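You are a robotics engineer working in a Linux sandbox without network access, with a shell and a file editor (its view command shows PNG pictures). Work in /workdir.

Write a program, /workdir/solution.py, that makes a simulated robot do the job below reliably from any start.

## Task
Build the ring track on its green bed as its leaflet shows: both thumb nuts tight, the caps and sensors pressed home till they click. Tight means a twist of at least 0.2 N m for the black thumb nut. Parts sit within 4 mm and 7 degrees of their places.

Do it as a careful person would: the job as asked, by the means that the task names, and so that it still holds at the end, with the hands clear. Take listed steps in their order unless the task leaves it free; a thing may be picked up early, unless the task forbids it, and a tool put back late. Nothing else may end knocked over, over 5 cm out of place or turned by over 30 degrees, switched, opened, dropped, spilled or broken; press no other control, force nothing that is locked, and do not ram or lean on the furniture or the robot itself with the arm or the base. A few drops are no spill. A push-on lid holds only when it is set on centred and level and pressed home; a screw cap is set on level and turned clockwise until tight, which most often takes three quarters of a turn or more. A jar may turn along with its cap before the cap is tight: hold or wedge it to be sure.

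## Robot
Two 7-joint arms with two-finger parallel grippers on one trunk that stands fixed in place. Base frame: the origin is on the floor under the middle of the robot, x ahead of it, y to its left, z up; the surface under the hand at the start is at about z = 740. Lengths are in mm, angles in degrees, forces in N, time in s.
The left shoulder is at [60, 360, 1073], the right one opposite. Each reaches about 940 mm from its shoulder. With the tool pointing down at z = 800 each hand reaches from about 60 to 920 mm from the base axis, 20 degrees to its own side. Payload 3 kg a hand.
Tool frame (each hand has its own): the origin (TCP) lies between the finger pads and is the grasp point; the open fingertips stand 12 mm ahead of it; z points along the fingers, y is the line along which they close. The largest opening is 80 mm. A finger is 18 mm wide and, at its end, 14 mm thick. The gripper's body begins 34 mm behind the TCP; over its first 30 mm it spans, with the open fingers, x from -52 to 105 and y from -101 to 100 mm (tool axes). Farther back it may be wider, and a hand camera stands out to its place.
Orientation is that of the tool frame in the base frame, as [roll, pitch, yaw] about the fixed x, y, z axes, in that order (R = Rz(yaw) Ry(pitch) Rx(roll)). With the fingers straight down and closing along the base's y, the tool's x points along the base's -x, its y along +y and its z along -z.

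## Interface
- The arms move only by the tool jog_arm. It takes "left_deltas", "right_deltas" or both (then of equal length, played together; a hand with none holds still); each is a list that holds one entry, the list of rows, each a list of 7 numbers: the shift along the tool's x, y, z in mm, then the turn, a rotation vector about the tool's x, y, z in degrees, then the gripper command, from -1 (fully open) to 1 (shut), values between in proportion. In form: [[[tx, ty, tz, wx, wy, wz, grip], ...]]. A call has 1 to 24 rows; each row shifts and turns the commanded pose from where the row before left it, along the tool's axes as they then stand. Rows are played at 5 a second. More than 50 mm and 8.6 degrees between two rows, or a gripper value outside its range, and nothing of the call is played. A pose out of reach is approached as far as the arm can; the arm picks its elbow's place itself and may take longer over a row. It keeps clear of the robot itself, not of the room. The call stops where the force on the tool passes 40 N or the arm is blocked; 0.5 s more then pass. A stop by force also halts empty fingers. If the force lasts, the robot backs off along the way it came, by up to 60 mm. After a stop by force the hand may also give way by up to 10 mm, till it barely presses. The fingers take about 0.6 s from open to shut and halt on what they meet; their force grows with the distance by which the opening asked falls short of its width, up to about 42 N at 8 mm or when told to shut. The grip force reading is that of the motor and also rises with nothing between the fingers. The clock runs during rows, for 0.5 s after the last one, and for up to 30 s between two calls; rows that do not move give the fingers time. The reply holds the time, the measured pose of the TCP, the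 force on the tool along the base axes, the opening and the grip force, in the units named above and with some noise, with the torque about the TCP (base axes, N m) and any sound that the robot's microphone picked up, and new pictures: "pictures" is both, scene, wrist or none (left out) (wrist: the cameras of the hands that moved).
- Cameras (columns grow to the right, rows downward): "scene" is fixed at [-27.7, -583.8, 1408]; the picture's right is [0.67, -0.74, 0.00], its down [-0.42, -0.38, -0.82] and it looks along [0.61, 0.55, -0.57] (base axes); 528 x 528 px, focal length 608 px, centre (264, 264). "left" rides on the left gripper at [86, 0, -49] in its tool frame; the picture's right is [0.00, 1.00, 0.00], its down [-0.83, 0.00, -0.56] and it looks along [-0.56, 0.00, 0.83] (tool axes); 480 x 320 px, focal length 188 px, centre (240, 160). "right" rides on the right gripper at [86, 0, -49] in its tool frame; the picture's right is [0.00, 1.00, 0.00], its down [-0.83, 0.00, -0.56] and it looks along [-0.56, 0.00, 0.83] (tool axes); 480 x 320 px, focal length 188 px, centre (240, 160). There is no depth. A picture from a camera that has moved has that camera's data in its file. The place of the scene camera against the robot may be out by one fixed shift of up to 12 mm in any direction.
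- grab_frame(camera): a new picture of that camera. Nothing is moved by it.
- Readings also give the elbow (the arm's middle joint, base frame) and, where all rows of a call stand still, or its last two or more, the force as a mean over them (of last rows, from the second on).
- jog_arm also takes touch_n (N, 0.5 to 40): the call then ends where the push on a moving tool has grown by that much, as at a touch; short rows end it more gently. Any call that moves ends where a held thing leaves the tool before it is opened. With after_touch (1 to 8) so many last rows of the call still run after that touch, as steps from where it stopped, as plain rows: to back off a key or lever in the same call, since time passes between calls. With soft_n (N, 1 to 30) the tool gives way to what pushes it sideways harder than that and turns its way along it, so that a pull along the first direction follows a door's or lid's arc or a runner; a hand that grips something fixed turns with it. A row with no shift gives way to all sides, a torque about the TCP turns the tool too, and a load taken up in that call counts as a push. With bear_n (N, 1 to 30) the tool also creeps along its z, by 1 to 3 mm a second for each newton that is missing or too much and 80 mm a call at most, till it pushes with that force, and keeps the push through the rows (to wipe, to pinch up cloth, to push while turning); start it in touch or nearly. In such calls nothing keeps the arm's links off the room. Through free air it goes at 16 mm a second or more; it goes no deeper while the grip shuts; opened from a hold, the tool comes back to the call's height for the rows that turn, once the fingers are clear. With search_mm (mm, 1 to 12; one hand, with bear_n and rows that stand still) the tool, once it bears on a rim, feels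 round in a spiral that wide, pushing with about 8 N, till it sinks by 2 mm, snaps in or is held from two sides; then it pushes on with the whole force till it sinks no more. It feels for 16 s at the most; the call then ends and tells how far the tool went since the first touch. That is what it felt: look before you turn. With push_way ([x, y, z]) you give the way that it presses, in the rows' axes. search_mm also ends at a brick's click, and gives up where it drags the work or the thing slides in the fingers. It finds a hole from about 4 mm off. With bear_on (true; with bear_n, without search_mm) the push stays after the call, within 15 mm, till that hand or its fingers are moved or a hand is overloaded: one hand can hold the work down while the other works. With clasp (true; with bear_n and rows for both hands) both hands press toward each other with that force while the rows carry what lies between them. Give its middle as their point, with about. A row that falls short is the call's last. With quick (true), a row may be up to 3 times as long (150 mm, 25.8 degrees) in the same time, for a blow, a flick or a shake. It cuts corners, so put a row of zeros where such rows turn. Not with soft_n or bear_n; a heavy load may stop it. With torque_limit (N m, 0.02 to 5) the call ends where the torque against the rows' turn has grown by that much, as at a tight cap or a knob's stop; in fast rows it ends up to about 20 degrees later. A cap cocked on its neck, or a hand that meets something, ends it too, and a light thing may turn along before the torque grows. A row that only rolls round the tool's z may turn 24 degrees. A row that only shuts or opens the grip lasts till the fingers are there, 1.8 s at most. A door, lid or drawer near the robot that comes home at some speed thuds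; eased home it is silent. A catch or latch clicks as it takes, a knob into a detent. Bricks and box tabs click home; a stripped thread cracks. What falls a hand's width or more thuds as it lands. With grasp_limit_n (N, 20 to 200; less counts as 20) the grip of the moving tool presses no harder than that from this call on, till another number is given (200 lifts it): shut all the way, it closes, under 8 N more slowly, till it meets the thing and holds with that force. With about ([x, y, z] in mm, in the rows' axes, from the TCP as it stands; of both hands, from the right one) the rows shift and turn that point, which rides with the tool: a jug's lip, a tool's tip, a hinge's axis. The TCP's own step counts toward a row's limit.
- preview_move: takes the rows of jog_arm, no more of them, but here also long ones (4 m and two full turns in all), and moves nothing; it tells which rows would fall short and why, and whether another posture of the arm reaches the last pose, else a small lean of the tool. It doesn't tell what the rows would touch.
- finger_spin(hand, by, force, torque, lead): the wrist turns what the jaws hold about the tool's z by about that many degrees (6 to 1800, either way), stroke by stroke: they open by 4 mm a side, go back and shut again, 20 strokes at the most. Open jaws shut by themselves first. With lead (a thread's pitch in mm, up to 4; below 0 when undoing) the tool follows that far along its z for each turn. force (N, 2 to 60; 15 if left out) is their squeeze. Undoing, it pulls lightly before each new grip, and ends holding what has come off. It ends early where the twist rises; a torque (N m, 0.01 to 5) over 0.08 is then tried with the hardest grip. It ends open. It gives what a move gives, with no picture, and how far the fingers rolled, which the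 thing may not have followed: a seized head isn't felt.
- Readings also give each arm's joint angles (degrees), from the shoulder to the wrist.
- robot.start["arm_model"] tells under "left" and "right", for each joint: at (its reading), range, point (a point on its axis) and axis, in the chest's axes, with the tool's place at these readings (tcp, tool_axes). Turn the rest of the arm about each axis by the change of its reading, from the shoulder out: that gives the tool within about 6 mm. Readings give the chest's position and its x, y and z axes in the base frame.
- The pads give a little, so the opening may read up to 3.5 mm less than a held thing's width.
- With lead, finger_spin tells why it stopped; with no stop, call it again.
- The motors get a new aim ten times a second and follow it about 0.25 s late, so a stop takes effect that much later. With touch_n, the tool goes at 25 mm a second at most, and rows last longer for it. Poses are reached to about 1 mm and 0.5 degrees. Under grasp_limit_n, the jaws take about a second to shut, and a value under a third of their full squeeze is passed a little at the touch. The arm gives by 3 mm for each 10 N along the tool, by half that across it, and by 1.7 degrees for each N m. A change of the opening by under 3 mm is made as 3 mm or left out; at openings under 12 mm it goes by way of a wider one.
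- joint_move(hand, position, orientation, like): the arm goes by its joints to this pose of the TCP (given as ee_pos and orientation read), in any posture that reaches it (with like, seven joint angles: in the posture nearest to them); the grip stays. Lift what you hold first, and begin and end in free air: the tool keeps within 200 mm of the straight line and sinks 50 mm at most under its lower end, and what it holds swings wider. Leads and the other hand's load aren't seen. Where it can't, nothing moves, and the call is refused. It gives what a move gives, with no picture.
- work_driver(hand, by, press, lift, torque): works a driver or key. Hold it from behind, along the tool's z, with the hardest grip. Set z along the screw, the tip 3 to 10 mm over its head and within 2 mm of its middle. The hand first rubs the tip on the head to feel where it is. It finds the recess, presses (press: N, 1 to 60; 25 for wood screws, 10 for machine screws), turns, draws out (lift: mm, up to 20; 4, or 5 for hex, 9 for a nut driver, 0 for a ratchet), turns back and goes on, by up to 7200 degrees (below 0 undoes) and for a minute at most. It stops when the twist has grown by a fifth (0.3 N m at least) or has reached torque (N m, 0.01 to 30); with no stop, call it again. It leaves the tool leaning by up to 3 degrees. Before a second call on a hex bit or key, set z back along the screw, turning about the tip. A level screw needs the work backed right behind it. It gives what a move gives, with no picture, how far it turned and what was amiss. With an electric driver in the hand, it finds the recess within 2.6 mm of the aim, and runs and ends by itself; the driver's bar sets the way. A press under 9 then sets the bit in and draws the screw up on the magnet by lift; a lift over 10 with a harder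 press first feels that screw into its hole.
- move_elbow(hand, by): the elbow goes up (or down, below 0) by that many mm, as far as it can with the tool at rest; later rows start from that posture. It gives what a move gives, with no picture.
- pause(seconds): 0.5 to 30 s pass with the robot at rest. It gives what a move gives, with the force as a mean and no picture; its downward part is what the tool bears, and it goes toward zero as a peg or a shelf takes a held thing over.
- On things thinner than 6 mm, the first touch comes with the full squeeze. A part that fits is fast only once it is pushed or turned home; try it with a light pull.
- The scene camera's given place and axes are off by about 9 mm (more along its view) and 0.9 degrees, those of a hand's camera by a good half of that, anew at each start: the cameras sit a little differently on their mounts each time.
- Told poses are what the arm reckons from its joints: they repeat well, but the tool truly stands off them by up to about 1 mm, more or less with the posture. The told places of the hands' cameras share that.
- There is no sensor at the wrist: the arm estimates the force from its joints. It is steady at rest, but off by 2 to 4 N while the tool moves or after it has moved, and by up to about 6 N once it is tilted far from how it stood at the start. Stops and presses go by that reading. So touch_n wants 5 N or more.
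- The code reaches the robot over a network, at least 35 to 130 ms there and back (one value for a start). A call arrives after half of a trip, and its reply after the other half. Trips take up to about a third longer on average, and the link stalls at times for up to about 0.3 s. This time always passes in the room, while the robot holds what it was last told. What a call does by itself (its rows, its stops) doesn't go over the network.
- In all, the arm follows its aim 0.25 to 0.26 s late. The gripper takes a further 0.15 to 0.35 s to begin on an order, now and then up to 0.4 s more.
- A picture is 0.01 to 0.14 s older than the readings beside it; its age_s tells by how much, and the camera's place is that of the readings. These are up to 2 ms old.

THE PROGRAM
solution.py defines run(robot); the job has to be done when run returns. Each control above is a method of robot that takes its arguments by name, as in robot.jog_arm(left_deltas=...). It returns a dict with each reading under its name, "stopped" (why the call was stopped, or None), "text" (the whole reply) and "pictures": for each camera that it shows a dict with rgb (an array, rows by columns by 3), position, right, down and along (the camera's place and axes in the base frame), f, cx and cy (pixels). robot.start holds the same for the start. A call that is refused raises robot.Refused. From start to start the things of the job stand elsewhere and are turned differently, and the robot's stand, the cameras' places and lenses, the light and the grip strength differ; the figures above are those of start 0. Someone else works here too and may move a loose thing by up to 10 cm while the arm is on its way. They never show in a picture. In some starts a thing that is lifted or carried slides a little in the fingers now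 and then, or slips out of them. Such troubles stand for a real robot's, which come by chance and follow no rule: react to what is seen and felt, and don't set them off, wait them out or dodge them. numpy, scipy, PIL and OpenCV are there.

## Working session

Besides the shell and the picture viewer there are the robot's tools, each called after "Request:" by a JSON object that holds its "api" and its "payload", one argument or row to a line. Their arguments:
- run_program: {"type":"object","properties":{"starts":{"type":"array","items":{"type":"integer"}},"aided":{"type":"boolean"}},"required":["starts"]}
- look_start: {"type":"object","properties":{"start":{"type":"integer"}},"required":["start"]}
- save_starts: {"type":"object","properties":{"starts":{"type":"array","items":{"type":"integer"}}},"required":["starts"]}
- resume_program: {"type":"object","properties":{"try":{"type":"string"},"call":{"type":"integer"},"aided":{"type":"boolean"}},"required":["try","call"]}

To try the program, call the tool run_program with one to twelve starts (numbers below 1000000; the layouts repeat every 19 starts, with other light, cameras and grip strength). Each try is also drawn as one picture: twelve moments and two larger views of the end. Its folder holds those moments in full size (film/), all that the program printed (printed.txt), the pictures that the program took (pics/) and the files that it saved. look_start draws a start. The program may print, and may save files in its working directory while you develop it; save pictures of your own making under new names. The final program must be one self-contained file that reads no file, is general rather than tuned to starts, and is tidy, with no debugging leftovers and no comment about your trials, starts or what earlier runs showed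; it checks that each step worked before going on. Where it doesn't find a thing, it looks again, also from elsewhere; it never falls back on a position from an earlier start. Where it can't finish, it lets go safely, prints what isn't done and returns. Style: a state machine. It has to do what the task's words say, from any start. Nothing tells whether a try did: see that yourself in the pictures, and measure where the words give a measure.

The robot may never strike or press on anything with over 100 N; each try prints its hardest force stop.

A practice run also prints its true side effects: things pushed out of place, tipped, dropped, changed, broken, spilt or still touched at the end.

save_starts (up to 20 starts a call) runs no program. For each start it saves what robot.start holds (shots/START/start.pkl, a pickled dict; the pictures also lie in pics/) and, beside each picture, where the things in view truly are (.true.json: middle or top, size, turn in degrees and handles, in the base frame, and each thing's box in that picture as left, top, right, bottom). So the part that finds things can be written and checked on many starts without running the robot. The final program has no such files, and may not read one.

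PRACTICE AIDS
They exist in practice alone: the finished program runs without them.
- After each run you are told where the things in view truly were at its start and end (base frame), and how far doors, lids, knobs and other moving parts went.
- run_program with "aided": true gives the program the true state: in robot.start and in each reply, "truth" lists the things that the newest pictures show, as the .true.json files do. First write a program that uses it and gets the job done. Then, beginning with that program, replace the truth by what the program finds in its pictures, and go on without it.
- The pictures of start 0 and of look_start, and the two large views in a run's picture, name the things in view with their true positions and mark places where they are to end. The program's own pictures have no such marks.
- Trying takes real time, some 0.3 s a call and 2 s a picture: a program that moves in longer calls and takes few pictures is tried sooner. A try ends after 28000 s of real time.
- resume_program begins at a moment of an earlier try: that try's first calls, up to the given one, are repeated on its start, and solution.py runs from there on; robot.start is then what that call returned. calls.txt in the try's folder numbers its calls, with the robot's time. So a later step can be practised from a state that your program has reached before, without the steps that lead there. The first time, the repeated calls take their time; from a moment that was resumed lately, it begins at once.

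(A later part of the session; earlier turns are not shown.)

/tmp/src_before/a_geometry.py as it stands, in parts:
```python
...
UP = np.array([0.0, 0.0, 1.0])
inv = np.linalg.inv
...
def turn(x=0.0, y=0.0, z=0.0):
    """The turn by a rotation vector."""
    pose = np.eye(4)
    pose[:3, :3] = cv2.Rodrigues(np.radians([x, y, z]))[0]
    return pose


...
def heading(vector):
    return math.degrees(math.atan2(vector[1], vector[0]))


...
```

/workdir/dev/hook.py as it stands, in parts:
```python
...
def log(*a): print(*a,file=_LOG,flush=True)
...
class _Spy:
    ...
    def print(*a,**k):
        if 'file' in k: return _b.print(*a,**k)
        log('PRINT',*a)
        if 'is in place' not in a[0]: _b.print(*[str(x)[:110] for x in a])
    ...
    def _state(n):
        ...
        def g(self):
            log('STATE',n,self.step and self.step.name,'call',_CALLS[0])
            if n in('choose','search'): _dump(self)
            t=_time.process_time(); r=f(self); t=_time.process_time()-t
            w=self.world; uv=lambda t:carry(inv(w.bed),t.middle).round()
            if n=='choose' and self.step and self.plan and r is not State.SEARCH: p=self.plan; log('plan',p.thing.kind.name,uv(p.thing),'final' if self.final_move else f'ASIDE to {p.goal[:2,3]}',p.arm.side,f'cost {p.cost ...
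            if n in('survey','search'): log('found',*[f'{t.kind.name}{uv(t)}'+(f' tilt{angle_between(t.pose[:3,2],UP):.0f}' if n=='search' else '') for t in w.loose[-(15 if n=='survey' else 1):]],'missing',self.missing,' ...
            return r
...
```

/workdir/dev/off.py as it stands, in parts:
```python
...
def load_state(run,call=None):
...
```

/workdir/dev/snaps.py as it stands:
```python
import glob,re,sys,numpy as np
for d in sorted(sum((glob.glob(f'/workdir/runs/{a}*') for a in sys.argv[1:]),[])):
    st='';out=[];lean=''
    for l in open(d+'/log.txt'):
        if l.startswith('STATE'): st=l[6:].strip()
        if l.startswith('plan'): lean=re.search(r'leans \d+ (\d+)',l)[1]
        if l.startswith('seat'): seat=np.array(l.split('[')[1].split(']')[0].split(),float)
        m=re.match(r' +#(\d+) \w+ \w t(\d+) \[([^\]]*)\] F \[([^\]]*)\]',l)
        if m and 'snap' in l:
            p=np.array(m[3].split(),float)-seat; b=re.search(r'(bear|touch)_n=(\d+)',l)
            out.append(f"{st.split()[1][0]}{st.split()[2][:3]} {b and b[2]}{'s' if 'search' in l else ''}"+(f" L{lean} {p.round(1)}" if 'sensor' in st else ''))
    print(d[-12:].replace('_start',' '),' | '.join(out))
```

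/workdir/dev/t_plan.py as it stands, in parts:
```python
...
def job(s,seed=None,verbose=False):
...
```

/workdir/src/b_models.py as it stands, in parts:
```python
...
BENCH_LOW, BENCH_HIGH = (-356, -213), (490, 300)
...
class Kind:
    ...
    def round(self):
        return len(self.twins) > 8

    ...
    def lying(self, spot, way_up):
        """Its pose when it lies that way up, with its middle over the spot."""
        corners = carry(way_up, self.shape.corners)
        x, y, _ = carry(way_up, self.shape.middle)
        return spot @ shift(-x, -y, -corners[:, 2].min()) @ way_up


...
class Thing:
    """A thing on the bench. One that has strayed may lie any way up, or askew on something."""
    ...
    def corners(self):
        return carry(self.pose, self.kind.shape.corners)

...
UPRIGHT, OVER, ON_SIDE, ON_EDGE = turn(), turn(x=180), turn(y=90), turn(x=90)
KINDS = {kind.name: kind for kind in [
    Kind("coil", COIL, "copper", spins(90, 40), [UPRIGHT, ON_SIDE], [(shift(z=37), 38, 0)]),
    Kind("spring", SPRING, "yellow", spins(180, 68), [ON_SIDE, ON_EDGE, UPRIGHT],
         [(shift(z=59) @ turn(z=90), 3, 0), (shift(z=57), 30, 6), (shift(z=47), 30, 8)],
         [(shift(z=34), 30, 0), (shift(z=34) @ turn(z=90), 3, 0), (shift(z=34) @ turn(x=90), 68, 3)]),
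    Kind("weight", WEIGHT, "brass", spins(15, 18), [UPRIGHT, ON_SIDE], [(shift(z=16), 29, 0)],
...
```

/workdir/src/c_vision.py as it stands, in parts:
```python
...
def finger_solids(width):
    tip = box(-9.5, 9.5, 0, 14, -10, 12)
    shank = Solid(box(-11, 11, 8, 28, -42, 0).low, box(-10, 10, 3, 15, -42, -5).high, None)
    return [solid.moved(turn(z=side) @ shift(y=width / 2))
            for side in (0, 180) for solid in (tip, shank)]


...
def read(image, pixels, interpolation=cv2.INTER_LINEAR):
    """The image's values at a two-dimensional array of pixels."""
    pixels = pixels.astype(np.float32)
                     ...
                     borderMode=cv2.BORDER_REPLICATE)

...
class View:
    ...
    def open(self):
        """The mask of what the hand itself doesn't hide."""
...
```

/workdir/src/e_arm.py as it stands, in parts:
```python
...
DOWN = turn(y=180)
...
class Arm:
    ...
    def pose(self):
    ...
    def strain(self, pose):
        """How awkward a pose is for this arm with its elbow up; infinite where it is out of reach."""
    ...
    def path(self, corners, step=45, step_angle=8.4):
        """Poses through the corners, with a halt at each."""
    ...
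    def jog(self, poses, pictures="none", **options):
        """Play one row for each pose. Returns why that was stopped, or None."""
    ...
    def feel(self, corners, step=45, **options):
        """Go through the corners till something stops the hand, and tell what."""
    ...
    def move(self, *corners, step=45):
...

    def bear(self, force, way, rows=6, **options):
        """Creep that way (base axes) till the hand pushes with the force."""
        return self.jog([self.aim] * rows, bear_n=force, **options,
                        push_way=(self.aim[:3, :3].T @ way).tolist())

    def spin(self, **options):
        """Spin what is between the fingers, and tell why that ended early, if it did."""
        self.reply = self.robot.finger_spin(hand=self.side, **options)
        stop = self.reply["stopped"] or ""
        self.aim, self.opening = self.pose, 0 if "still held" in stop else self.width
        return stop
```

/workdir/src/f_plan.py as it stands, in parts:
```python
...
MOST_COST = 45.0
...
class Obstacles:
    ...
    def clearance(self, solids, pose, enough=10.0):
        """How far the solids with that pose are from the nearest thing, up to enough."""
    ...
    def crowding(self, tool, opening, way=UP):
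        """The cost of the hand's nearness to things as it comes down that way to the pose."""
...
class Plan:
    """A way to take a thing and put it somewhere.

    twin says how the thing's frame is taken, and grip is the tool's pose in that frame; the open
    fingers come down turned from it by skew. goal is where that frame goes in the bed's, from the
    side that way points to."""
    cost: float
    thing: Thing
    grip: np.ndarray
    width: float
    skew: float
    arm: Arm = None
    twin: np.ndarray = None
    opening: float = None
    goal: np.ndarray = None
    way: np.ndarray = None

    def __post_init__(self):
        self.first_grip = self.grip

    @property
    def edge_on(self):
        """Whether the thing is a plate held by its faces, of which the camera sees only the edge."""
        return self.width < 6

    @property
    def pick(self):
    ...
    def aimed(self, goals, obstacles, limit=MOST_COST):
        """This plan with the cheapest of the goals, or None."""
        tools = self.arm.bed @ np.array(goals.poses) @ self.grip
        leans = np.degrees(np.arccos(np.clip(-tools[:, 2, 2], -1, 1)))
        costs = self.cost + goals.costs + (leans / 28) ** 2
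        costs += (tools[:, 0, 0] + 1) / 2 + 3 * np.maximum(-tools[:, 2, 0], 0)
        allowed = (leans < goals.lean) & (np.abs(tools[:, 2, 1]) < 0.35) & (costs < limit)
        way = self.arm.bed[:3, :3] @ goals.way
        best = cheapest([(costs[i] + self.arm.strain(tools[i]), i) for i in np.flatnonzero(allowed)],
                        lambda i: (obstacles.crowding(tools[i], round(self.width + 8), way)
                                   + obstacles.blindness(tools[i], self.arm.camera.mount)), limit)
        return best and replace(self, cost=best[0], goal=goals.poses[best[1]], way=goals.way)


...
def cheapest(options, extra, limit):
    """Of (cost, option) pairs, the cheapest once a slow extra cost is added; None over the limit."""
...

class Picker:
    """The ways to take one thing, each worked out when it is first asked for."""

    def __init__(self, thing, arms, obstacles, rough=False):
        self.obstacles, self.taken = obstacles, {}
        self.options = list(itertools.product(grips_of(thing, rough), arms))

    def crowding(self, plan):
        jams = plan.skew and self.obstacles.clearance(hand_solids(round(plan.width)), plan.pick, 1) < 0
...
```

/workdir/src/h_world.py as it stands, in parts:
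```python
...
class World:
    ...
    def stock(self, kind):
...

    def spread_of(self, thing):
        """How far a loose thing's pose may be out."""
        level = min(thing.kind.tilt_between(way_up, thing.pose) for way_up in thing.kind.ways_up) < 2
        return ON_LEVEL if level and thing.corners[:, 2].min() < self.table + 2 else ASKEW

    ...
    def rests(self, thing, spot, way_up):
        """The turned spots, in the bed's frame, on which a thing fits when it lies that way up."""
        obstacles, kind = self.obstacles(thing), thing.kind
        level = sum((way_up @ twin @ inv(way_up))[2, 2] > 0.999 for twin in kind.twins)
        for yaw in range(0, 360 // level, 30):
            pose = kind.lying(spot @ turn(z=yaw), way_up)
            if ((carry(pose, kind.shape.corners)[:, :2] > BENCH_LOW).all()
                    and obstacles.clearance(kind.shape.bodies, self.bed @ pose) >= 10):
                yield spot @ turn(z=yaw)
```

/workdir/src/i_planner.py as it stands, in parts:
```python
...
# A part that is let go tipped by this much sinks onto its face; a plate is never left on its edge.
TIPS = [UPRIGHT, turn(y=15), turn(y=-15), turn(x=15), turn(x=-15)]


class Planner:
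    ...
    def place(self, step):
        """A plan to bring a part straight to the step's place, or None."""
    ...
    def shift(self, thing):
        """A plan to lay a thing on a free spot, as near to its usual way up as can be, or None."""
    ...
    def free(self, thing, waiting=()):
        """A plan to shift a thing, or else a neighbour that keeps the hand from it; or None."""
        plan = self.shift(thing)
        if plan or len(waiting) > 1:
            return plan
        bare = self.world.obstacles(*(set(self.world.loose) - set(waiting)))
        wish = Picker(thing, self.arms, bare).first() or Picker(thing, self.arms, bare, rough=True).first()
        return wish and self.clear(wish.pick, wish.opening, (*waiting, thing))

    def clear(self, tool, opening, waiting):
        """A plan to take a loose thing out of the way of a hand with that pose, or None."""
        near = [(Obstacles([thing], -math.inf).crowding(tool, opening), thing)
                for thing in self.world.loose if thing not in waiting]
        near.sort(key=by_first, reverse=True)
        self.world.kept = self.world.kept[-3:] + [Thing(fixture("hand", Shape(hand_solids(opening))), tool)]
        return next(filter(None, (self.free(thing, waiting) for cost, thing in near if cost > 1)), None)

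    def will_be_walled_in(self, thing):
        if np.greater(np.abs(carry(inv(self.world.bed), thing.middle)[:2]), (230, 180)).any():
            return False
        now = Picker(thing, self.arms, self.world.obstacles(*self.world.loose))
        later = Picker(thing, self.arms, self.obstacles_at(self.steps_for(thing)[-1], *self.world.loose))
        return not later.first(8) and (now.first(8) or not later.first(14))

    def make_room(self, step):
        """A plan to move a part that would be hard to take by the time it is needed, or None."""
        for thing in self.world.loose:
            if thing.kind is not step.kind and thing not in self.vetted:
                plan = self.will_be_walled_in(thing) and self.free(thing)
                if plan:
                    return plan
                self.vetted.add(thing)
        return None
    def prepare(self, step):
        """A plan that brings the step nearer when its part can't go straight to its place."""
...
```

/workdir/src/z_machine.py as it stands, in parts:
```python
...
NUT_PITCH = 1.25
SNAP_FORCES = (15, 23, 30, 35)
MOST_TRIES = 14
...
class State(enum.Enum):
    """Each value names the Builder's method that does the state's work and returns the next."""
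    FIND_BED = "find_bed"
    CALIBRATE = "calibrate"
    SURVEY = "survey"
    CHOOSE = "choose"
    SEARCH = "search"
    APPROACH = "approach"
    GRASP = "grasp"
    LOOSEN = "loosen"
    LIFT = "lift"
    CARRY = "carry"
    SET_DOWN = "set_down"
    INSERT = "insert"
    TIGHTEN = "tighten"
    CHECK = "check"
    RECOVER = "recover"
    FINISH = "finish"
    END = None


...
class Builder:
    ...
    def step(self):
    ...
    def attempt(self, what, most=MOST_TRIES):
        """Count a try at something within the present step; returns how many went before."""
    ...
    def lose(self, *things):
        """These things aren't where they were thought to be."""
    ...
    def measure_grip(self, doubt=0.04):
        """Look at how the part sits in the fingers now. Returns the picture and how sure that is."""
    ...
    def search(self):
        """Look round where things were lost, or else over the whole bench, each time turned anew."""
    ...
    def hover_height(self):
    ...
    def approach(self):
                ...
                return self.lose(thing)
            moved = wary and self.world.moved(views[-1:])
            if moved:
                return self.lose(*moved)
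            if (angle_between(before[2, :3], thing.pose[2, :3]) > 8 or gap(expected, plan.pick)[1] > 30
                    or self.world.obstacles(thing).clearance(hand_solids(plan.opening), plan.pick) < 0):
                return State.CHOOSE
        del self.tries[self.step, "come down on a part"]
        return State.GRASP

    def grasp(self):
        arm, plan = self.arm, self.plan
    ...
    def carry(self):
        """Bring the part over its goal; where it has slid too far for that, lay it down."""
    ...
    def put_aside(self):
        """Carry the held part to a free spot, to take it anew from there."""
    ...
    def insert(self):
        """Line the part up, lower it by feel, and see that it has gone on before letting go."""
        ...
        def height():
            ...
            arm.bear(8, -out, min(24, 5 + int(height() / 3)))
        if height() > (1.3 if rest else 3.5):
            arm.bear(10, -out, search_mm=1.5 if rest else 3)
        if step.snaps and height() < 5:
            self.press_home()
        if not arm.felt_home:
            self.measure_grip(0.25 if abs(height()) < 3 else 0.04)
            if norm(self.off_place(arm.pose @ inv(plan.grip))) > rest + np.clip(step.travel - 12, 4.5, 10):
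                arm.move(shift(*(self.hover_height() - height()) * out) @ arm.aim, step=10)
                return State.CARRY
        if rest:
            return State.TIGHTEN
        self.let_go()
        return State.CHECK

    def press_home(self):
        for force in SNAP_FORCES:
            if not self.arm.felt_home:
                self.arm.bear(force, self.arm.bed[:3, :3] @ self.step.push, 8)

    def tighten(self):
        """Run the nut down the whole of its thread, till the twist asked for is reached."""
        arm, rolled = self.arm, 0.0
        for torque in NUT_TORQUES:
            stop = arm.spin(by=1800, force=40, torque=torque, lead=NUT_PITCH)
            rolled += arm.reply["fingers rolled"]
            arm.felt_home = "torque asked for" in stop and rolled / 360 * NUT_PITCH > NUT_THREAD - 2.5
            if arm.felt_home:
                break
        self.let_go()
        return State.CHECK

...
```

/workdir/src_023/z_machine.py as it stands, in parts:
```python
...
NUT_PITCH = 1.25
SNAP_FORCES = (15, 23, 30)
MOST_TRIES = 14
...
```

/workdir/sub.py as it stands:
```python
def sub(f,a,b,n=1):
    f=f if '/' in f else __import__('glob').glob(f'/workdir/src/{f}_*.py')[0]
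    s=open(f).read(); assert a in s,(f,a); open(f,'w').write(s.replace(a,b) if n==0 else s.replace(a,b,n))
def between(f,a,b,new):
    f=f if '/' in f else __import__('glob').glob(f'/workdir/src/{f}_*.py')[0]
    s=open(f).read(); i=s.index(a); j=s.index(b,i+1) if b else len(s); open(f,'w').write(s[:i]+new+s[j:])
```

View /workdir/v/a.png

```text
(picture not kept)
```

```bash
cd /workdir; python dev/snaps.py 026 030 035 038 2>&1 | cut -c1-150; python - <<'E'
import glob,re
n={}
for d in sorted(glob.glob('runs/02[4-9]*')+glob.glob('runs/03*')):
    try: L=open(d+'/log.txt').read()
    except: continue
    for m in re.finditer(r'STATE insert \w+ sensor call (\d+)\n(.*?)(?=STATE (\w+))',L,re.S):
        b=re.search(r'base rail (\S+)',m[2])
        if not b: continue
        k=('blind' if float(b[1])<.45 else 'seen','search' if 'search_mm' in m[2] else 'direct','ok' if 'snap' in m[2] else 'FAIL')
        n.setdefault(k,[]).append(d[-12:]+':'+m[1])
for k,v in sorted(n.items()): print(k,len(v),v[-4:] if len(v)<9 else '')
E
sed -n '/^def finger_solids/,/^$/p' src/c_vision.py; cat dev/t_plan.py
```

```text
026 132 lcap 15 | rcap 23 | lsen 15 L60 [ 0.4 -0.3  0.5] | rsen 23 L60 [ 0.5 -1.7  1.3]
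026 136 lcap 23 | rcap 15
026 137 lcap 23 | rcap 23 | lsen 23 L60 [ 1.3  1.9 -1.8] | rsen 23 L60 [ 0.2 -3.7 -0.9]
026 138 lcap 23 | rcap 23 | lsen 23 L60 [1.3 1.9 0.2] | rsen 30 L60 [ 0.5 -3.   1. ]
026 139 lcap 23 | rcap 23 | lsen 15 L60 [0.2 0.6 1.5] | rsen 15 L60 [ 1.3 -3.1  1.3]
026 140 lcap 23 | rcap 23 | lsen 23 L60 [-0.5  4.  -5.4] | rsen 23 L60 [ 4.8 -2.5  2.5]
026 141 lcap 15 | rcap 23 | lsen 15 L60 [0.7 0.3 1. ] | rsen 23 L60 [ 0.4 -1.8  0.6]
026 142 lcap 23 | rcap 23 | lsen 23 L60 [1.4 0.7 1.1] | rsen 23 L60 [ 3.3 -0.4  2.6]
026 143 lcap 23 | rcap 23 | lsen 23 L60 [-0.1  0.   1.2] | rsen 23 L60 [ 0.8 -1.2  2. ]
026 144 lcap 23 | rcap 23 | lsen 23 L60 [ 0.9  0.8 -0.3] | rsen 23 L60 [ 0.4 -2.5  0.1]
030 145 
030 146 
030 147 
030 148 
035 157 lcap 23 | rcap 15 | lsen 15 L60 [ 0.3  0.  -0.9] | rsen 23 L60 [ 0.7  1.  -4.2]
035 158 lcap 23 | rcap 15 | lsen 23 L60 [ 0.4 -0.3 -0.9] | rsen 15 L60 [ 0.7  1.5 -0.9]
035 159 lcap 23 | rcap 23 | lsen 23 L60 [ 1.3 -0.9 -2.6] | rsen 23 L52 [ 1.3  2.  -0.4]
035 160 lcap 15 | rcap 23 | lsen 23 L60 [0.7 0.  1.2] | rsen 23 L60 [0.4 0.2 0.8]
035 161 lcap 23 | rcap 15 | lsen 23 L60 [ 1.2 -0.2  0.3] | rsen 23 L60 [1.3 1.3 0.2]
035 162 lcap 23 | rcap 23 | lsen 23 L60 [ 0.  -1.1 -0.3] | rsen 23 L60 [ 0.4  1.7 -0.8]
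035 163 lcap 23 | rcap 23 | lsen 15 L60 [ 0.  -0.8 -0.8] | rsen 23 L60 [1.4 2.2 0. ]
035 164 lcap 23 | rcap 23 | lsen 23 L60 [0.  2.6 1.6] | rsen 15 L60 [0.9 1.2 1.7]
035 165 lcap 23 | rcap 23 | lsen 30 L60 [-0.8  0.   1.2] | rsen 23 L60 [0.2 0.1 0.2]
035 166 lcap 23 | rcap 15
038 161 lcap 23 | rcap 15 | lsen 23 L60 [-0.3 -0.2 -0.1] | rsen 15 L60 [0.1 0.2 0.6]
038 166 lcap 23 | rcap 15 | lsen 23 L60 [ 1.5 -0.4 -0.9] | rsen 15 L60 [0.9 1.2 0.1]
038 167 lcap 23 | rcap 15 | lsen 23 L60 [-0.4  0.   1.5] | rsen 23 L60 [1.4 0.4 1.9]
038 168 lcap 23 | rcap 15 | lsen 30 L60 [ 1.5 -0.9 -1.8] | rsen 23 L60 [0.1 0.7 0.4]
038 169 lcap 23 | rcap 23 | lsen 23 L60 [ 0.4 -0.4 -0.1] | rsen 30 L60 [ 1.1  2.  -0.5]
038 170 lcap 23 | rcap 23 | lsen 15 L60 [ 1.3 -0.3 -0.4] | rsen 30 L60 [ 1.3  1.4 -0.4]
038 171 lcap 15 | rcap 23
038 172 lcap 15 | rcap 23 | lsen 23 L60 [ 0.4 -1.4  0. ] | rsen 15 L60 [ 0.  -0.2 -0.7]
('blind', 'direct', 'FAIL') 1 ['038_start169:442']
('blind', 'direct', 'ok') 8 ['035_start162:416', '035_start163:412', '038_start169:402', '038_start172:494']
('blind', 'search', 'FAIL') 1 ['038_start169:428']
('blind', 'search', 'ok') 1 ['024_start121:458']
('seen', 'direct', 'FAIL') 4 ['026_start136:387', '028_start136:389', '029_start136:459', '029_start136:541']
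('seen', 'direct', 'ok') 56 
('seen', 'search', 'ok') 6 ['026_start140:424', '026_start142:574', '026_start143:405', '035_start164:397']
def finger_solids(width):
    tip = box(-9.5, 9.5, 0, 14, -10, 12)
    shank = Solid(box(-11, 11, 8, 28, -42, 0).low, box(-10, 10, 3, 15, -42, -5).high, None)
    return [solid.moved(turn(z=side) @ shift(y=width / 2))
            for side in (0, 180) for solid in (tip, shank)]

# offline planning of whole jobs. usage: t_plan.py layouts... [rN = random moves seed]
exec(open('/workdir/dev/off.py').read())
NM={k:v.lower() for k,v in NAMES.items()}
class R: pass
ONSTUCK=lambda *a:None
def make(s,seed=None):
    r=R(); r.start=pickle.load(open(f'shots/{s}/start.pkl','rb')); arms=[Arm(r,'left'),Arm(r,'right')]; bed=true_bed(s); w=World(bed); rng=np.random.default_rng(s if seed is None else seed)
    for a in arms: a.bed=bed; a.aim=shift(300,430*a.outward,1030)@DOWN
    lf=[t for t in truth(s) if 'ring track leaflet' in t['name']]
    L=shift(lf[0]['centre'][0]-95,lf[0]['centre'][1],740)@turn(z=lf[0]['yaw']) if lf else bed@shift(0,160)
    w.fast+=[Thing(KINDS['leaflet'],L),Thing(KINDS['rack'],bed@shift(178,0))]
    for t in truth(s):
        if t['name'] in NM:
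            k=KINDS[NM[t['name']]]; spot=shift(*t['centre'][:2],740)@turn(z=t['yaw']+(90 if k.name=='sensor' else 0))
            w.loose.append(Thing(k,shift(z=6)@spot if k.name=='spring' else k.lying(spot,k.ways_up[0])))
    steps=leaflet_steps()
    def drop(k,c,rad,tumble=False):
        while True:
            p=c+rng.uniform(-rad,rad,2); T=k.lying(bed@shift(*p)@turn(z=rng.uniform(0,360)),k.ways_up[rng.integers(len(k.ways_up)) if tumble and k.name!='rail' else 0]); C=carry(inv(bed)@T,k.shape.corners)[:,:2]
            if (C>BENCH_LOW).all() and (C<(430,230)).all() and w.obstacles().clearance(k.shape.bodies,T)>3: w.loose.append(Thing(k,T)); return
            rad+=.2
    for n,c in collections.Counter(st.kind.name for st in steps).items():
        while len(w.stock(KINDS[n]))<c: drop(KINDS[n],np.array([50,0]),250)
    return w,arms,steps,drop,rng
def job(s,seed=None,verbose=False):
    w,arms,steps,drop,rng=make(s,seed); P=Planner(w,arms,steps); t0=time.time(); out=[]; uv=lambda p:str(carry(inv(w.bed),p)[:2].round().astype(int).tolist())
    for st in steps:
        fell=seed is not None and rng.random()<.3
        if fell:
            t=w.stock(st.kind)[0]; w.loose.remove(t); drop(t.kind,carry(inv(w.bed),t.middle)[:2]*rng.uniform(.3,1),50,True)
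        for i in range(12):
            t1=time.time(); room=P.make_room(st); direct=not room and P.place(st); p=room or direct or P.prepare(st)
            if not p: ONSTUCK(w,arms,P,st)
            if not p: out.append(f'STUCK {st.name} '+' '.join(uv(t.middle)+f't{angle_between(t.pose[:3,2],UP):.0f} h{heading(t.pose[:3,2] if t.pose[2,2]<.9 else t.pose[:3,0]):.0f}' for t in w.stock(st.kind))+f' {time.time()-t1:.0f}s'); direct=True; th=w.stock(st.kind)[0]
            else:
                th=p.thing; a=p.arm; r1=w.obstacles().route(a,a.aim,shift(z=75)@p.pick,hand_solids(p.opening)); r2=w.obstacles(th).route(a,shift(z=35)@p.pick,p.place(st.travel+20 if direct else 30),p.loaded_hand)
                if not(r1 and r2): out.append(f'noroute{1 if not r1 else 2} {th.kind.name}{uv(th.middle)}'); a.out_of_reach.append(p.pick if not r1 else p.place()); continue
                if verbose or not direct or p.cost>20: out.append(f"{'room' if room else 'place' if direct else 'prep'}:{th.kind.name}{uv(th.middle)}t{angle_between(th.pose[:3,2],UP):.0f} c{p.cost:.0f} L{norm(lean_of(p.pick)):.0f}/{norm(lean_of(p.place())):.0f} {time.time()-t1:.0f}s")
            if direct: w.loose.remove(th); w.fast.append(Thing(st.kind,w.bed@st.place)); st.done=True; break
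            k=th.kind; wu=min(k.ways_up,key=lambda u:k.tilt_between(u,p.goal)); g=p.goal; best=min(((wu@tw)[2,:3] for tw in k.twins),key=lambda u:angle_between(u,g[2,:3])); up=g[:3,:3]@best
            Rr=turn(*unit(np.cross(up,UP))*angle_between(up,UP))@g; Rr[:3,3]=0; m=carry(g,k.shape.middle); w.loose.remove(th); w.loose.append(Thing(k,w.bed@k.lying(shift(*m[:2]),Rr)))
        else: out.append('LOOP '+st.name); th=w.stock(st.kind)[0]; w.loose.remove(th); w.fast.append(Thing(st.kind,w.bed@st.place)); st.done=True
        for a in arms: a.out_of_reach=[]
    print(s,seed or '',f'{time.time()-t0:.0f}s',' | '.join(out),flush=True)
if __name__=='__main__':
    for a in sys.argv[1:]: job(*map(int,a.split(':')))
```

```bash
cd /workdir && python - <<'E'
from sub import *
between('e','''    def bear(self, force, way, rows=6, **options):''','''    def spin(self, **options):''','''    def bear(self, force, way, rows=6, along=(0, 0, 0), **options):
        """Creep that way (base axes) till the hand pushes with the force, and go along so far."""
        poses = [shift(*by) @ self.aim for by in np.linspace((0, 0, 0), along, rows)]
        return self.jog(poses, bear_n=force, **options, push_way=(self.aim[:3, :3].T @ way).tolist())

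''')
sub('z','SNAP_FORCES = (15, 23, 30, 35)','SNAP_FORCES = (15, 23, 30)')
between('z','''    def press_home(self):''','''    def tighten(self):''','''    def press_home(self):
        """Press ever harder till it clicks; a last short shove goes beyond the force that can be asked."""
        arm, way = self.arm, self.arm.bed[:3, :3] @ self.step.push
        for force in SNAP_FORCES:
            if not arm.felt_home:
                arm.bear(force, way, 8)
        if not arm.felt_home:
            arm.feel([shift(*2 * way) @ arm.aim], 0.4)

''')
sub('z','''                arm.move(shift(*(self.hover_height() - height()) * out) @ arm.aim, step=10)
                return State.CARRY
''','''                arm.move(shift(*(self.hover_height() - height()) * out) @ arm.aim, step=10)
                return State.CARRY if self.measure_grip()[1] > 0.4 or plan.edge_on else self.put_aside()
''')
sub('f','3 * np.maximum(-tools[:, 2, 0], 0)','5 * np.maximum(-tools[:, 2, 0], 0)')

# drag
sub('f','''    side that way points to."""''','''    side that way points to. A plan that drags only rests the fingertips on the thing."""''')
sub('f','''    way: np.ndarray = None

    def __post_init__''','''    way: np.ndarray = None
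    drags: bool = False

    def __post_init__''')
sub('i','''        plan = self.shift(thing)
        if plan or len(waiting) > 1:
            return plan
        bare = self.world.obstacles(*(set(self.world.loose) - set(waiting)))
        wish = Picker(thing, self.arms, bare).first() or Picker(thing, self.arms, bare, rough=True).first()
        return wish and self.clear(wish.pick, wish.opening, (*waiting, thing))
''','''        plan = self.shift(thing)
        if plan or len(waiting) > 1:
            return plan
        bare = self.world.obstacles(*(set(self.world.loose) - set(waiting)))
        wish = Picker(thing, self.arms, bare).first() or Picker(thing, self.arms, bare, rough=True).first()
        return wish and self.clear(wish.pick, wish.opening, (*waiting, thing)) or self.drag(thing)

    def drag(self, thing):
        """A plan to draw a thing along the table to where it is easy to take, or None."""
        kind, bed, obstacles = thing.kind, self.world.bed, self.world.obstacles(thing)
        if thing.corners[:, 2].min() > self.world.table + 5 or Picker(thing, self.arms, obstacles).first(EASY):
            return None
        room = min(obstacles.clearance(kind.shape.bodies, thing.pose), 4) - 1
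        first = heading((thing.pose if kind.long else bed)[:3, 0])
        for distance, yaw in itertools.product((40, 70, 100), range(0, 360, 180 if kind.long else 45)):
            ahead = turn(z=first + yaw)[:3, 0]
            way = [shift(*by * ahead) for by in range(0, distance + 1, 10)]
            drawn = Thing(kind, way[-1] @ thing.pose)
            if (self.world.on_bench(drawn) and Picker(drawn, self.arms, obstacles).first(EASY)
                    and all(obstacles.clearance(kind.shape.bodies, by @ thing.pose) > room for by in way)):
                plans = [replace(touch, arm=arm, goal=inv(bed) @ drawn.pose)
                         for touch in touches_of(thing, ahead) for arm in self.arms]
                best = cheapest([(plan.cost + plan.arm.strain(plan.pick) + plan.arm.strain(plan.place()), plan)
                                 for plan in plans],
                                lambda plan: max(obstacles.crowding(by @ plan.pick, plan.opening)
                                                 for by in way[::-3] + way[:1]), MOST_COST)
                if best:
                    return best[1]
        return None
''')
sub('i','''        """A plan to shift a thing, or else a neighbour that keeps the hand from it; or None."""''','''        """A plan to shift a thing, or a neighbour that keeps the hand from it, or to drag it; or None."""''')
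sub('i','''turn(x=15), turn(x=-15)]
''','''turn(x=15), turn(x=-15)]
EASY = 8
''')
sub('i','return not later.first(8) and (now.first(8) or not later.first(14))','return not later.first(EASY) and (now.first(EASY) or not later.first(EASY + 6))')
sub('f','''class Picker:''','''def touches_of(thing, ahead):
    """Plans that only rest the fingertips on top of a thing, to drag it that way."""
    kind, width = thing.kind, 6
    top = (carry(thing.pose, kind.shape.solids[0].corners) if kind.long else thing.corners)[:, 2].max()
    x, y, _ = thing.middle + 0.65 * kind.shape.radius * kind.long * ahead
    fingers = np.vstack([solid.corners for solid in finger_solids(width)])
    for yaw, lean in itertools.product(range(0, 360, 30), (0, 15, -15, 30, -30, 42, -42)):
        tool = turn(z=yaw) @ DOWN @ turn(y=lean)
        tips = carry(tool, fingers)
        tips = tips[tips[:, 2] < tips[:, 2].min() + 0.5].mean(0)
        grip = inv(thing.pose) @ shift(*((x, y, top) - tips)) @ tool
        cost = abs(lean) / 10 + tool[0, 0] + 1
        yield Plan(cost, thing, grip, width, 0, twin=UPRIGHT, opening=width, way=UP, drags=True)


class Picker:''')
sub('h','''    def spread_of(self, thing):''','''    def on_bench(self, thing):
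        return (carry(inv(self.bed), thing.corners)[:, :2] > BENCH_LOW).all()

    def spread_of(self, thing):''')
sub('h','''            pose = kind.lying(spot @ turn(z=yaw), way_up)
            if ((carry(pose, kind.shape.corners)[:, :2] > BENCH_LOW).all()
                    and obstacles.clearance(kind.shape.bodies, self.bed @ pose) >= 10):
''','''            laid = Thing(kind, self.bed @ kind.lying(spot @ turn(z=yaw), way_up))
            if self.on_bench(laid) and obstacles.clearance(kind.shape.bodies, laid.pose) >= 10:
''')
sub('z','''    GRASP = "grasp"
''','''    DRAG = "drag"
    GRASP = "grasp"
''')
sub('z','''        return State.GRASP

    def grasp(self):''','''        return State.DRAG if plan.drags else State.GRASP

    def drag(self):
        arm, plan = self.arm, self.plan
        self.attempt("drag a part", 8)
        arm.feel([shift(z=15) @ plan.pick, shift(z=-8) @ plan.pick], 2, touch_n=6)
        arm.bear(7, -UP, 24, (plan.place() - plan.pick)[:3, 3] * (1, 1, 0))
        arm.move(shift(z=40) @ arm.aim, step=15)
        plan.thing.pose = self.world.bed @ plan.goal
        return self.lose(plan.thing)

    def grasp(self):''')
E
python - <<'E'
import re
s=open('/workdir/dev/t_plan.py').read()
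s=s.replace("""{'room' if room else 'place' if direct else 'prep'}:""","""{'room' if room else 'place' if direct else 'prep'}{'DRAG'+uv(p.place()[:3,3]) if p.drags else ''}:""")
open('/workdir/dev/t_plan.py','w').write(s)
s=open('/workdir/dev/hook.py').read()
s=s.replace("""f'ASIDE to {p.goal[:2,3]}'""","""f'ASIDE{" DRAG" if p.drags else ""} to {p.goal[:2,3]}'""")
open('/workdir/dev/hook.py','w').write(s)
E
cd /workdir; ./bd resume=038_start171:293; python dev/lint.py; python - <<'E'
import sys; sys.path.insert(0,'dev')
from off import *
w,arms,steps,pl=load_state('038_start171',293)
st=next(s for s in steps if not s.done); t=time.time(); p=pl.prepare(st); print(time.time()-t,p.drags,p.arm.side,p.cost,carry(inv(w.bed),p.pick[:3,3]),carry(inv(w.bed),p.place()[:3,3]),p.pick[:3,:3])
E
python dev/t_plan.py 7:507
```

```text
2307 lines
lines>110: [1632, 1644]
7 507 19s prep:weight[49, 95]t90 c14 L10/10 6s | prep:weight[-10, -160]t90 c19 L30/45 1s | prep:cap[51, -68]t180 c30 L30/45 4s | prep:cap[0, -150]t90 c23 L30/45 1s | STUCK right nut [131, 23]t57 h-15 2sTraceback (most recent call last):
  File "<stdin>", line 4, in <module>
AttributeError: 'NoneType' object has no attribute 'drags'
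```

```bash
cd /workdir; python - <<'E'
import sys; sys.path.insert(0,'dev')
from off import *
w,arms,steps,pl=load_state('038_start171',293)
t=w.stock(KINDS['chute'])[0]; ob=w.obstacles(t); B=inv(w.bed)
print([(x.kind.name,carry(B,x.middle).round()) for x in w.loose], carry(B,w.stock(KINDS['rail'])[0].corners).max(0))
for d in (0,20,40,55,70,100):
    dr=Thing(t.kind,shift(*-d*t.pose[:3,0])@t.pose); p=Picker(dr,arms,ob).first()
    print(d,ob.clearance(t.kind.shape.bodies,dr.pose),p and (p.cost,p.grip[:3,3]), min([q.cost for i in range(len(Picker(dr,arms,ob).options)) for q in [None] if q],default=None))
E
```

```text
Traceback (most recent call last):
  File "<stdin>", line 4, in <module>
IndexError: list index out of range
```

```bash
cd /workdir; python - <<'E'
import sys; sys.path.insert(0,'dev')
from off import *
w,arms,steps,pl=load_state('038_start171',305)
t=w.stock(KINDS['chute'])[0]; ob=w.obstacles(t); B=inv(w.bed)
print(carry(B,w.stock(KINDS['rail'])[0].corners).max(0))
for d in (0,20,40,55,70,100):
    dr=Thing(t.kind,shift(*-d*t.pose[:3,0])@t.pose); p=Picker(dr,arms,ob).first()
    print(d,ob.clearance(t.kind.shape.bodies,dr.pose),p and (p.cost,p.grip[:3,3]))
st=next(s for s in steps if not s.done); t=time.time(); p=pl.prepare(st); print(time.time()-t,p and (p.drags,p.arm.side,p.cost,carry(inv(w.bed),p.pick[:3,3]),carry(inv(w.bed),p.place()[:3,3]),p.pick[:3,:3]))
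E
```

```text
[-150.29  -83.99    8.88]
0 10.0 None
20 10.0 None
40 10.0 None
55 10.0 (np.float64(20.589123831429177), array([-100.01,    0.02,   16.52]))
70 10.0 (np.float64(12.55607976107786), array([-100.01,    0.02,   14.84]))
100 10.0 (np.float64(6.802756914579559), array([-75.01,   0.02,  14.86]))
3.142735242843628 (True, 'left', np.float64(0.4999999999999999), array([-280.89,   54.59,   21.86]), array([-285.42,  -45.3 ,   21.86]), array([[-0.5 , -0.87,  0.  ],
       [-0.87,  0.5 ,  0.  ],
       [-0.  , -0.  , -1.  ]]))
```

```bash
cd /workdir; python - <<'E'
from sub import *
between('i','''    def drag(self, thing):''','''    def clear(self, tool''','''    def drag(self, thing, ease):
        """A plan to draw a thing along the table till it is that easy to take, or None."""
        kind, bed, obstacles = thing.kind, self.world.bed, self.world.obstacles(thing)
        perched = thing.corners[:, 2].min() > self.world.table + 5
        if perched or Picker(thing, self.arms, obstacles).first(ease):
            return None
        room = min(obstacles.clearance(kind.shape.bodies, thing.pose), 4) - 1
        first = heading((thing.pose if kind.long else bed)[:3, 0])
        for distance, yaw in itertools.product((40, 70, 100), range(0, 360, 180 if kind.long else 45)):
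            ahead = turn(z=first + yaw)[:3, 0]
            way = [shift(*by * ahead) for by in range(0, distance + 1, 10)]
            drawn = Thing(kind, way[-1] @ thing.pose)
            clear = all(obstacles.clearance(kind.shape.bodies, by @ thing.pose) > room for by in way)
            if clear and self.world.on_bench(drawn) and Picker(drawn, self.arms, obstacles).first(ease):
                plans = (replace(touch, arm=arm, goal=inv(bed) @ drawn.pose)
                         for touch in touches_of(thing, ahead) for arm in self.arms)
                best = cheapest([(plan.cost + sum(map(plan.arm.strain, (plan.pick, plan.place()))), plan)
                                 for plan in plans],
                                lambda plan: max(obstacles.crowding(by @ plan.pick, plan.opening)
                                                 for by in way[:1] + way[1::3]), MOST_COST)
                if best:
                    return best[1]
        return None

''')
sub('i','''        return wish and self.clear(wish.pick, wish.opening, (*waiting, thing)) or self.drag(thing)
''','''        return (wish and self.clear(wish.pick, wish.opening, (*waiting, thing))
                or self.drag(thing, EASY) or self.drag(thing, MOST_COST))
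''')
s=open('/workdir/dev/t_plan.py').read()
s=s.replace("""        if fell:
""","""        if seed and seed>=1000:
            t=w.stock(st.kind)[0]
            for _ in range(100):
                T=shift(*turn(z=rng.uniform(0,360))[:3,0]*rng.uniform(40,100))@t.pose; C=carry(inv(w.bed)@T,t.kind.shape.corners)[:,:2]
                if t.kind.name!='spring' and (C>BENCH_LOW).all() and (C<(430,300)).all() and w.obstacles(t).clearance(t.kind.shape.bodies,T)>3: t.pose=T; break
        elif fell:
""")
open('/workdir/dev/t_plan.py','w').write(s)
E
python dev/t_plan.py 7:507
(timeout 550 python dev/t_plan.py $(for i in 0 1 2 3 4 5 6 7 8 9; do echo $i:$((1000+i)); done) > lg/pa.txt 2>&1 &) ; timeout 550 python dev/t_plan.py $(for i in 10 11 12 13 14 15 16 17 18; do echo $i:$((1000+i)); done) > lg/pb.txt 2>&1; cat lg/pa.txt lg/pb.txt | awk '{print $1,$2,$3}' | tr '\n' ';'; grep -oh "STUCK[^|]*\|LOOP[^|]*\|[a-z]*DRAG[^|]*" lg/pa.txt lg/pb.txt
```

```text
7 507 20s prep:weight[49, 95]t90 c14 L10/10 6s | prep:weight[-10, -160]t90 c19 L30/45 1s | prep:cap[51, -68]t180 c30 L30/45 4s | prep:cap[0, -150]t90 c23 L30/45 1s | STUCK right nut [131, 23]t57 h-15 2sbash: lg/pb.txt: Not a directory
bash: lg/pa.txt: Not a directory
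cat: lg/pa.txt: Not a directory
cat: lg/pb.txt: Not a directory
grep: lg/pa.txt: Not a directory
grep: lg/pb.txt: Not a directory
```

```bash
cd /workdir; (timeout 550 python dev/t_plan.py $(for i in 0 1 2 3 4 5 6 7 8 9; do echo $i:$((1000+i)); done) > /tmp/pa.txt 2>&1 &) ; timeout 550 python dev/t_plan.py $(for i in 10 11 12 13 14 15 16 17 18; do echo $i:$((1000+i)); done) > /tmp/pb.txt 2>&1; sleep 20; cat /tmp/pa.txt /tmp/pb.txt | awk '{print $1,$2,$3}' | tr '\n' ';'; echo; for f in /tmp/pa.txt /tmp/pb.txt; do grep -oh "^[0-9]* 1[0-9]*\|STUCK[^|]*\|LOOP[^|]*\|[a-z]*DRAG[^|]*" $f | tr '\n' ';'; done
```

```text
0 1000 31s;1 1001 42s;2 1002 12s;3 1003 14s;4 1004 20s;5 1005 26s;6 1006 18s;10 1010 9s;11 1011 11s;12 1012 18s;13 1013 10s;14 1014 34s;15 1015 6s;16 1016 24s;17 1017 20s;18 1018 11s;
0 1000;prepDRAG[-312, -66]:chute[-306, 107]t0 c1 L0/0 3s ;1 1001;2 1002;3 1003;prepDRAG[-307, -25]:rail[-300, 106]t0 c1 L0/0 2s ;4 1004;5 1005;6 1006;10 1010;11 1011;12 1012;13 1013;14 1014;roomDRAG[116, 112]:sensor[88, 141]t90 c6 L42/42 15s ;15 1015;16 1016;17 1017;18 1018;
```

```bash
cd /workdir; grep -oh "^[0-9]* 1[0-9]* [0-9]*s\|STUCK[^|]*\|LOOP[^|]*\|[a-z]*DRAG[^|]*" /tmp/pa.txt | tail -8 | tr '\n' ';'; echo; cat > /tmp/st.py <<'E'
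import sys; sys.argv=sys.argv[:1]
exec(open('/workdir/dev/t_plan.py').read())
def ONSTUCK(w,arms,P,st):
    t=w.stock(st.kind)[0]; ob=w.obstacles(t); B=inv(w.bed); print('at',carry(B,t.middle),'clear',ob.clearance(t.kind.shape.bodies,t.pose))
    for yaw in (90,270):
      for d in (40,70,100):
        a=(w.bed@turn(z=yaw))[:3,0]; dr=Thing(t.kind,shift(*d*a)@t.pose); p=Picker(dr,arms,ob).first()
        print(yaw,d,ob.clearance(t.kind.shape.bodies,dr.pose),p and p.cost, min(ob.crowding(q.pick,6) for q in touches_of(dr,a)))
    print('start',sorted((round(ob.crowding(q.pick,6),1),round(q.cost,1)) for q in touches_of(t,a))[:4])
job(7,507)
E
python /tmp/st.py; ./bd resume=038_start171:305 until=chute
```

```text
3 1003 14s;prepDRAG[-307, -25]:rail[-300, 106]t0 c1 L0/0 2s ;4 1004 20s;5 1005 26s;6 1006 18s;7 1007 6s;8 1008 12s;9 1009 15s;
at [130.86  23.37  11.06] clear 6.975809199499665
90 40 10.0 None 0.0
90 70 10.0 None 0.37010547874076494
90 100 10.0 7.096713389168942 0.0
270 40 6.975809199499636 None 2.5968838018713916
270 70 10.0 None 0.19369338540059933
270 100 10.0 None 0.0
start [(np.float64(2.6), np.float64(5.2)), (np.float64(3.1), np.float64(4.8)), (np.float64(10.1), np.float64(4.0)), (inf, np.float64(0.0))]
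7 507 20s prep:weight[49, 95]t90 c14 L10/10 6s | prep:weight[-10, -160]t90 c19 L30/45 1s | prep:cap[51, -68]t180 c30 L30/45 4s | prep:cap[0, -150]t90 c23 L30/45 1s | STUCK right nut [131, 23]t57 h-15 3s
2309 lines
```

Request:
{"api": "resume_program", "payload": {
  "try": "038_start171",
  "call": 305,
  "aided": true
}}

```text
start 171: the program ran to its end; ended at 1244 s after 303 calls; force stops 0; side effects: none; picture: runs/039_start171/film.png
truly, at the start (base frame, mm): leaf spring middle [524.0, -186.0, 780.0], turned -90.0 degrees; leaf spring middle [572.0, -190.0, 780.0], turned -90.0 degrees; magnet coil middle [689.0, -99.0, 760.0], turned 20.0 degrees; balance weight middle [433.0, -54.0, 749.0], turned -80.0 degrees; balance weight middle [570.0, -248.0, 749.0], turned -41.0 degrees; track carrier middle [707.0, 65.0, 768.0], turned -91.0 degrees; ring chute middle [643.0, 246.0, 750.0], turned -2.0 degrees; cover rail middle [464.0, 234.0, 744.0], turned -72.0 degrees; end stop middle [500.0, -336.0, 747.0], turned -7.0 degrees; weight cap middle [648.0, -326.0, 746.0], turned 102.0 degrees; weight cap middle [696.0, -298.0, 746.0], turned -16.0 degrees; black thumb nut middle [491.0, -278.0, 749.0], turned 117.0 degrees; black thumb nut middle [571.0, -384.0, 749.0], turned -147.0 degrees; ring sensor middle [703.0, -363.0, 748.0], turned -128.0 degrees; ring sensor middle [658.0, 39.0, 748.0], turned -63.0 degrees; bending roller middle [459.0, -427.0, 747.0], turned -90.0 degrees
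truly, at the end (base frame, mm): leaf spring middle [594.0, -63.0, 797.0], turned -90.0 degrees; leaf spring middle [594.0, 43.0, 797.0], turned -90.0 degrees; magnet coil middle [594.0, -10.0, 780.0], turned 90.0 degrees; balance weight middle [594.0, 84.0, 769.0], turned -53.0 degrees; balance weight middle [594.0, -104.0, 769.0], turned -176.0 degrees; track carrier middle [594.0, -18.0, 843.0], turned -90.0 degrees; ring chute middle [601.0, 232.0, 745.0], turned -120.0 degrees; cover rail middle [464.0, 234.0, 744.0], turned -72.0 degrees; end stop middle [500.0, -336.0, 747.0], turned -7.0 degrees; weight cap middle [594.0, 84.0, 786.0], turned 148.0 degrees; weight cap middle [594.0, -104.0, 786.0], turned 42.0 degrees; black thumb nut middle [491.0, -278.0, 749.0], turned 117.0 degrees; black thumb nut middle [571.0, -384.0, 749.0], turned -147.0 degrees; ring sensor middle [703.0, -363.0, 748.0], turned -128.0 degrees; ring sensor middle [454.0, 53.0, 748.0], turned 78.0 degrees; ring track leaflet middle [859.0, -13.0, 873.0], turned -91.0 degrees
carry: the right arm was stopped: stopped in row 22 (right hand): the held thing left the tool; the commanded 
Giving up: too many tries to fit the chute
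Not done: chute, rail, left nut, right nut, stop, left sensor, right sensor
```

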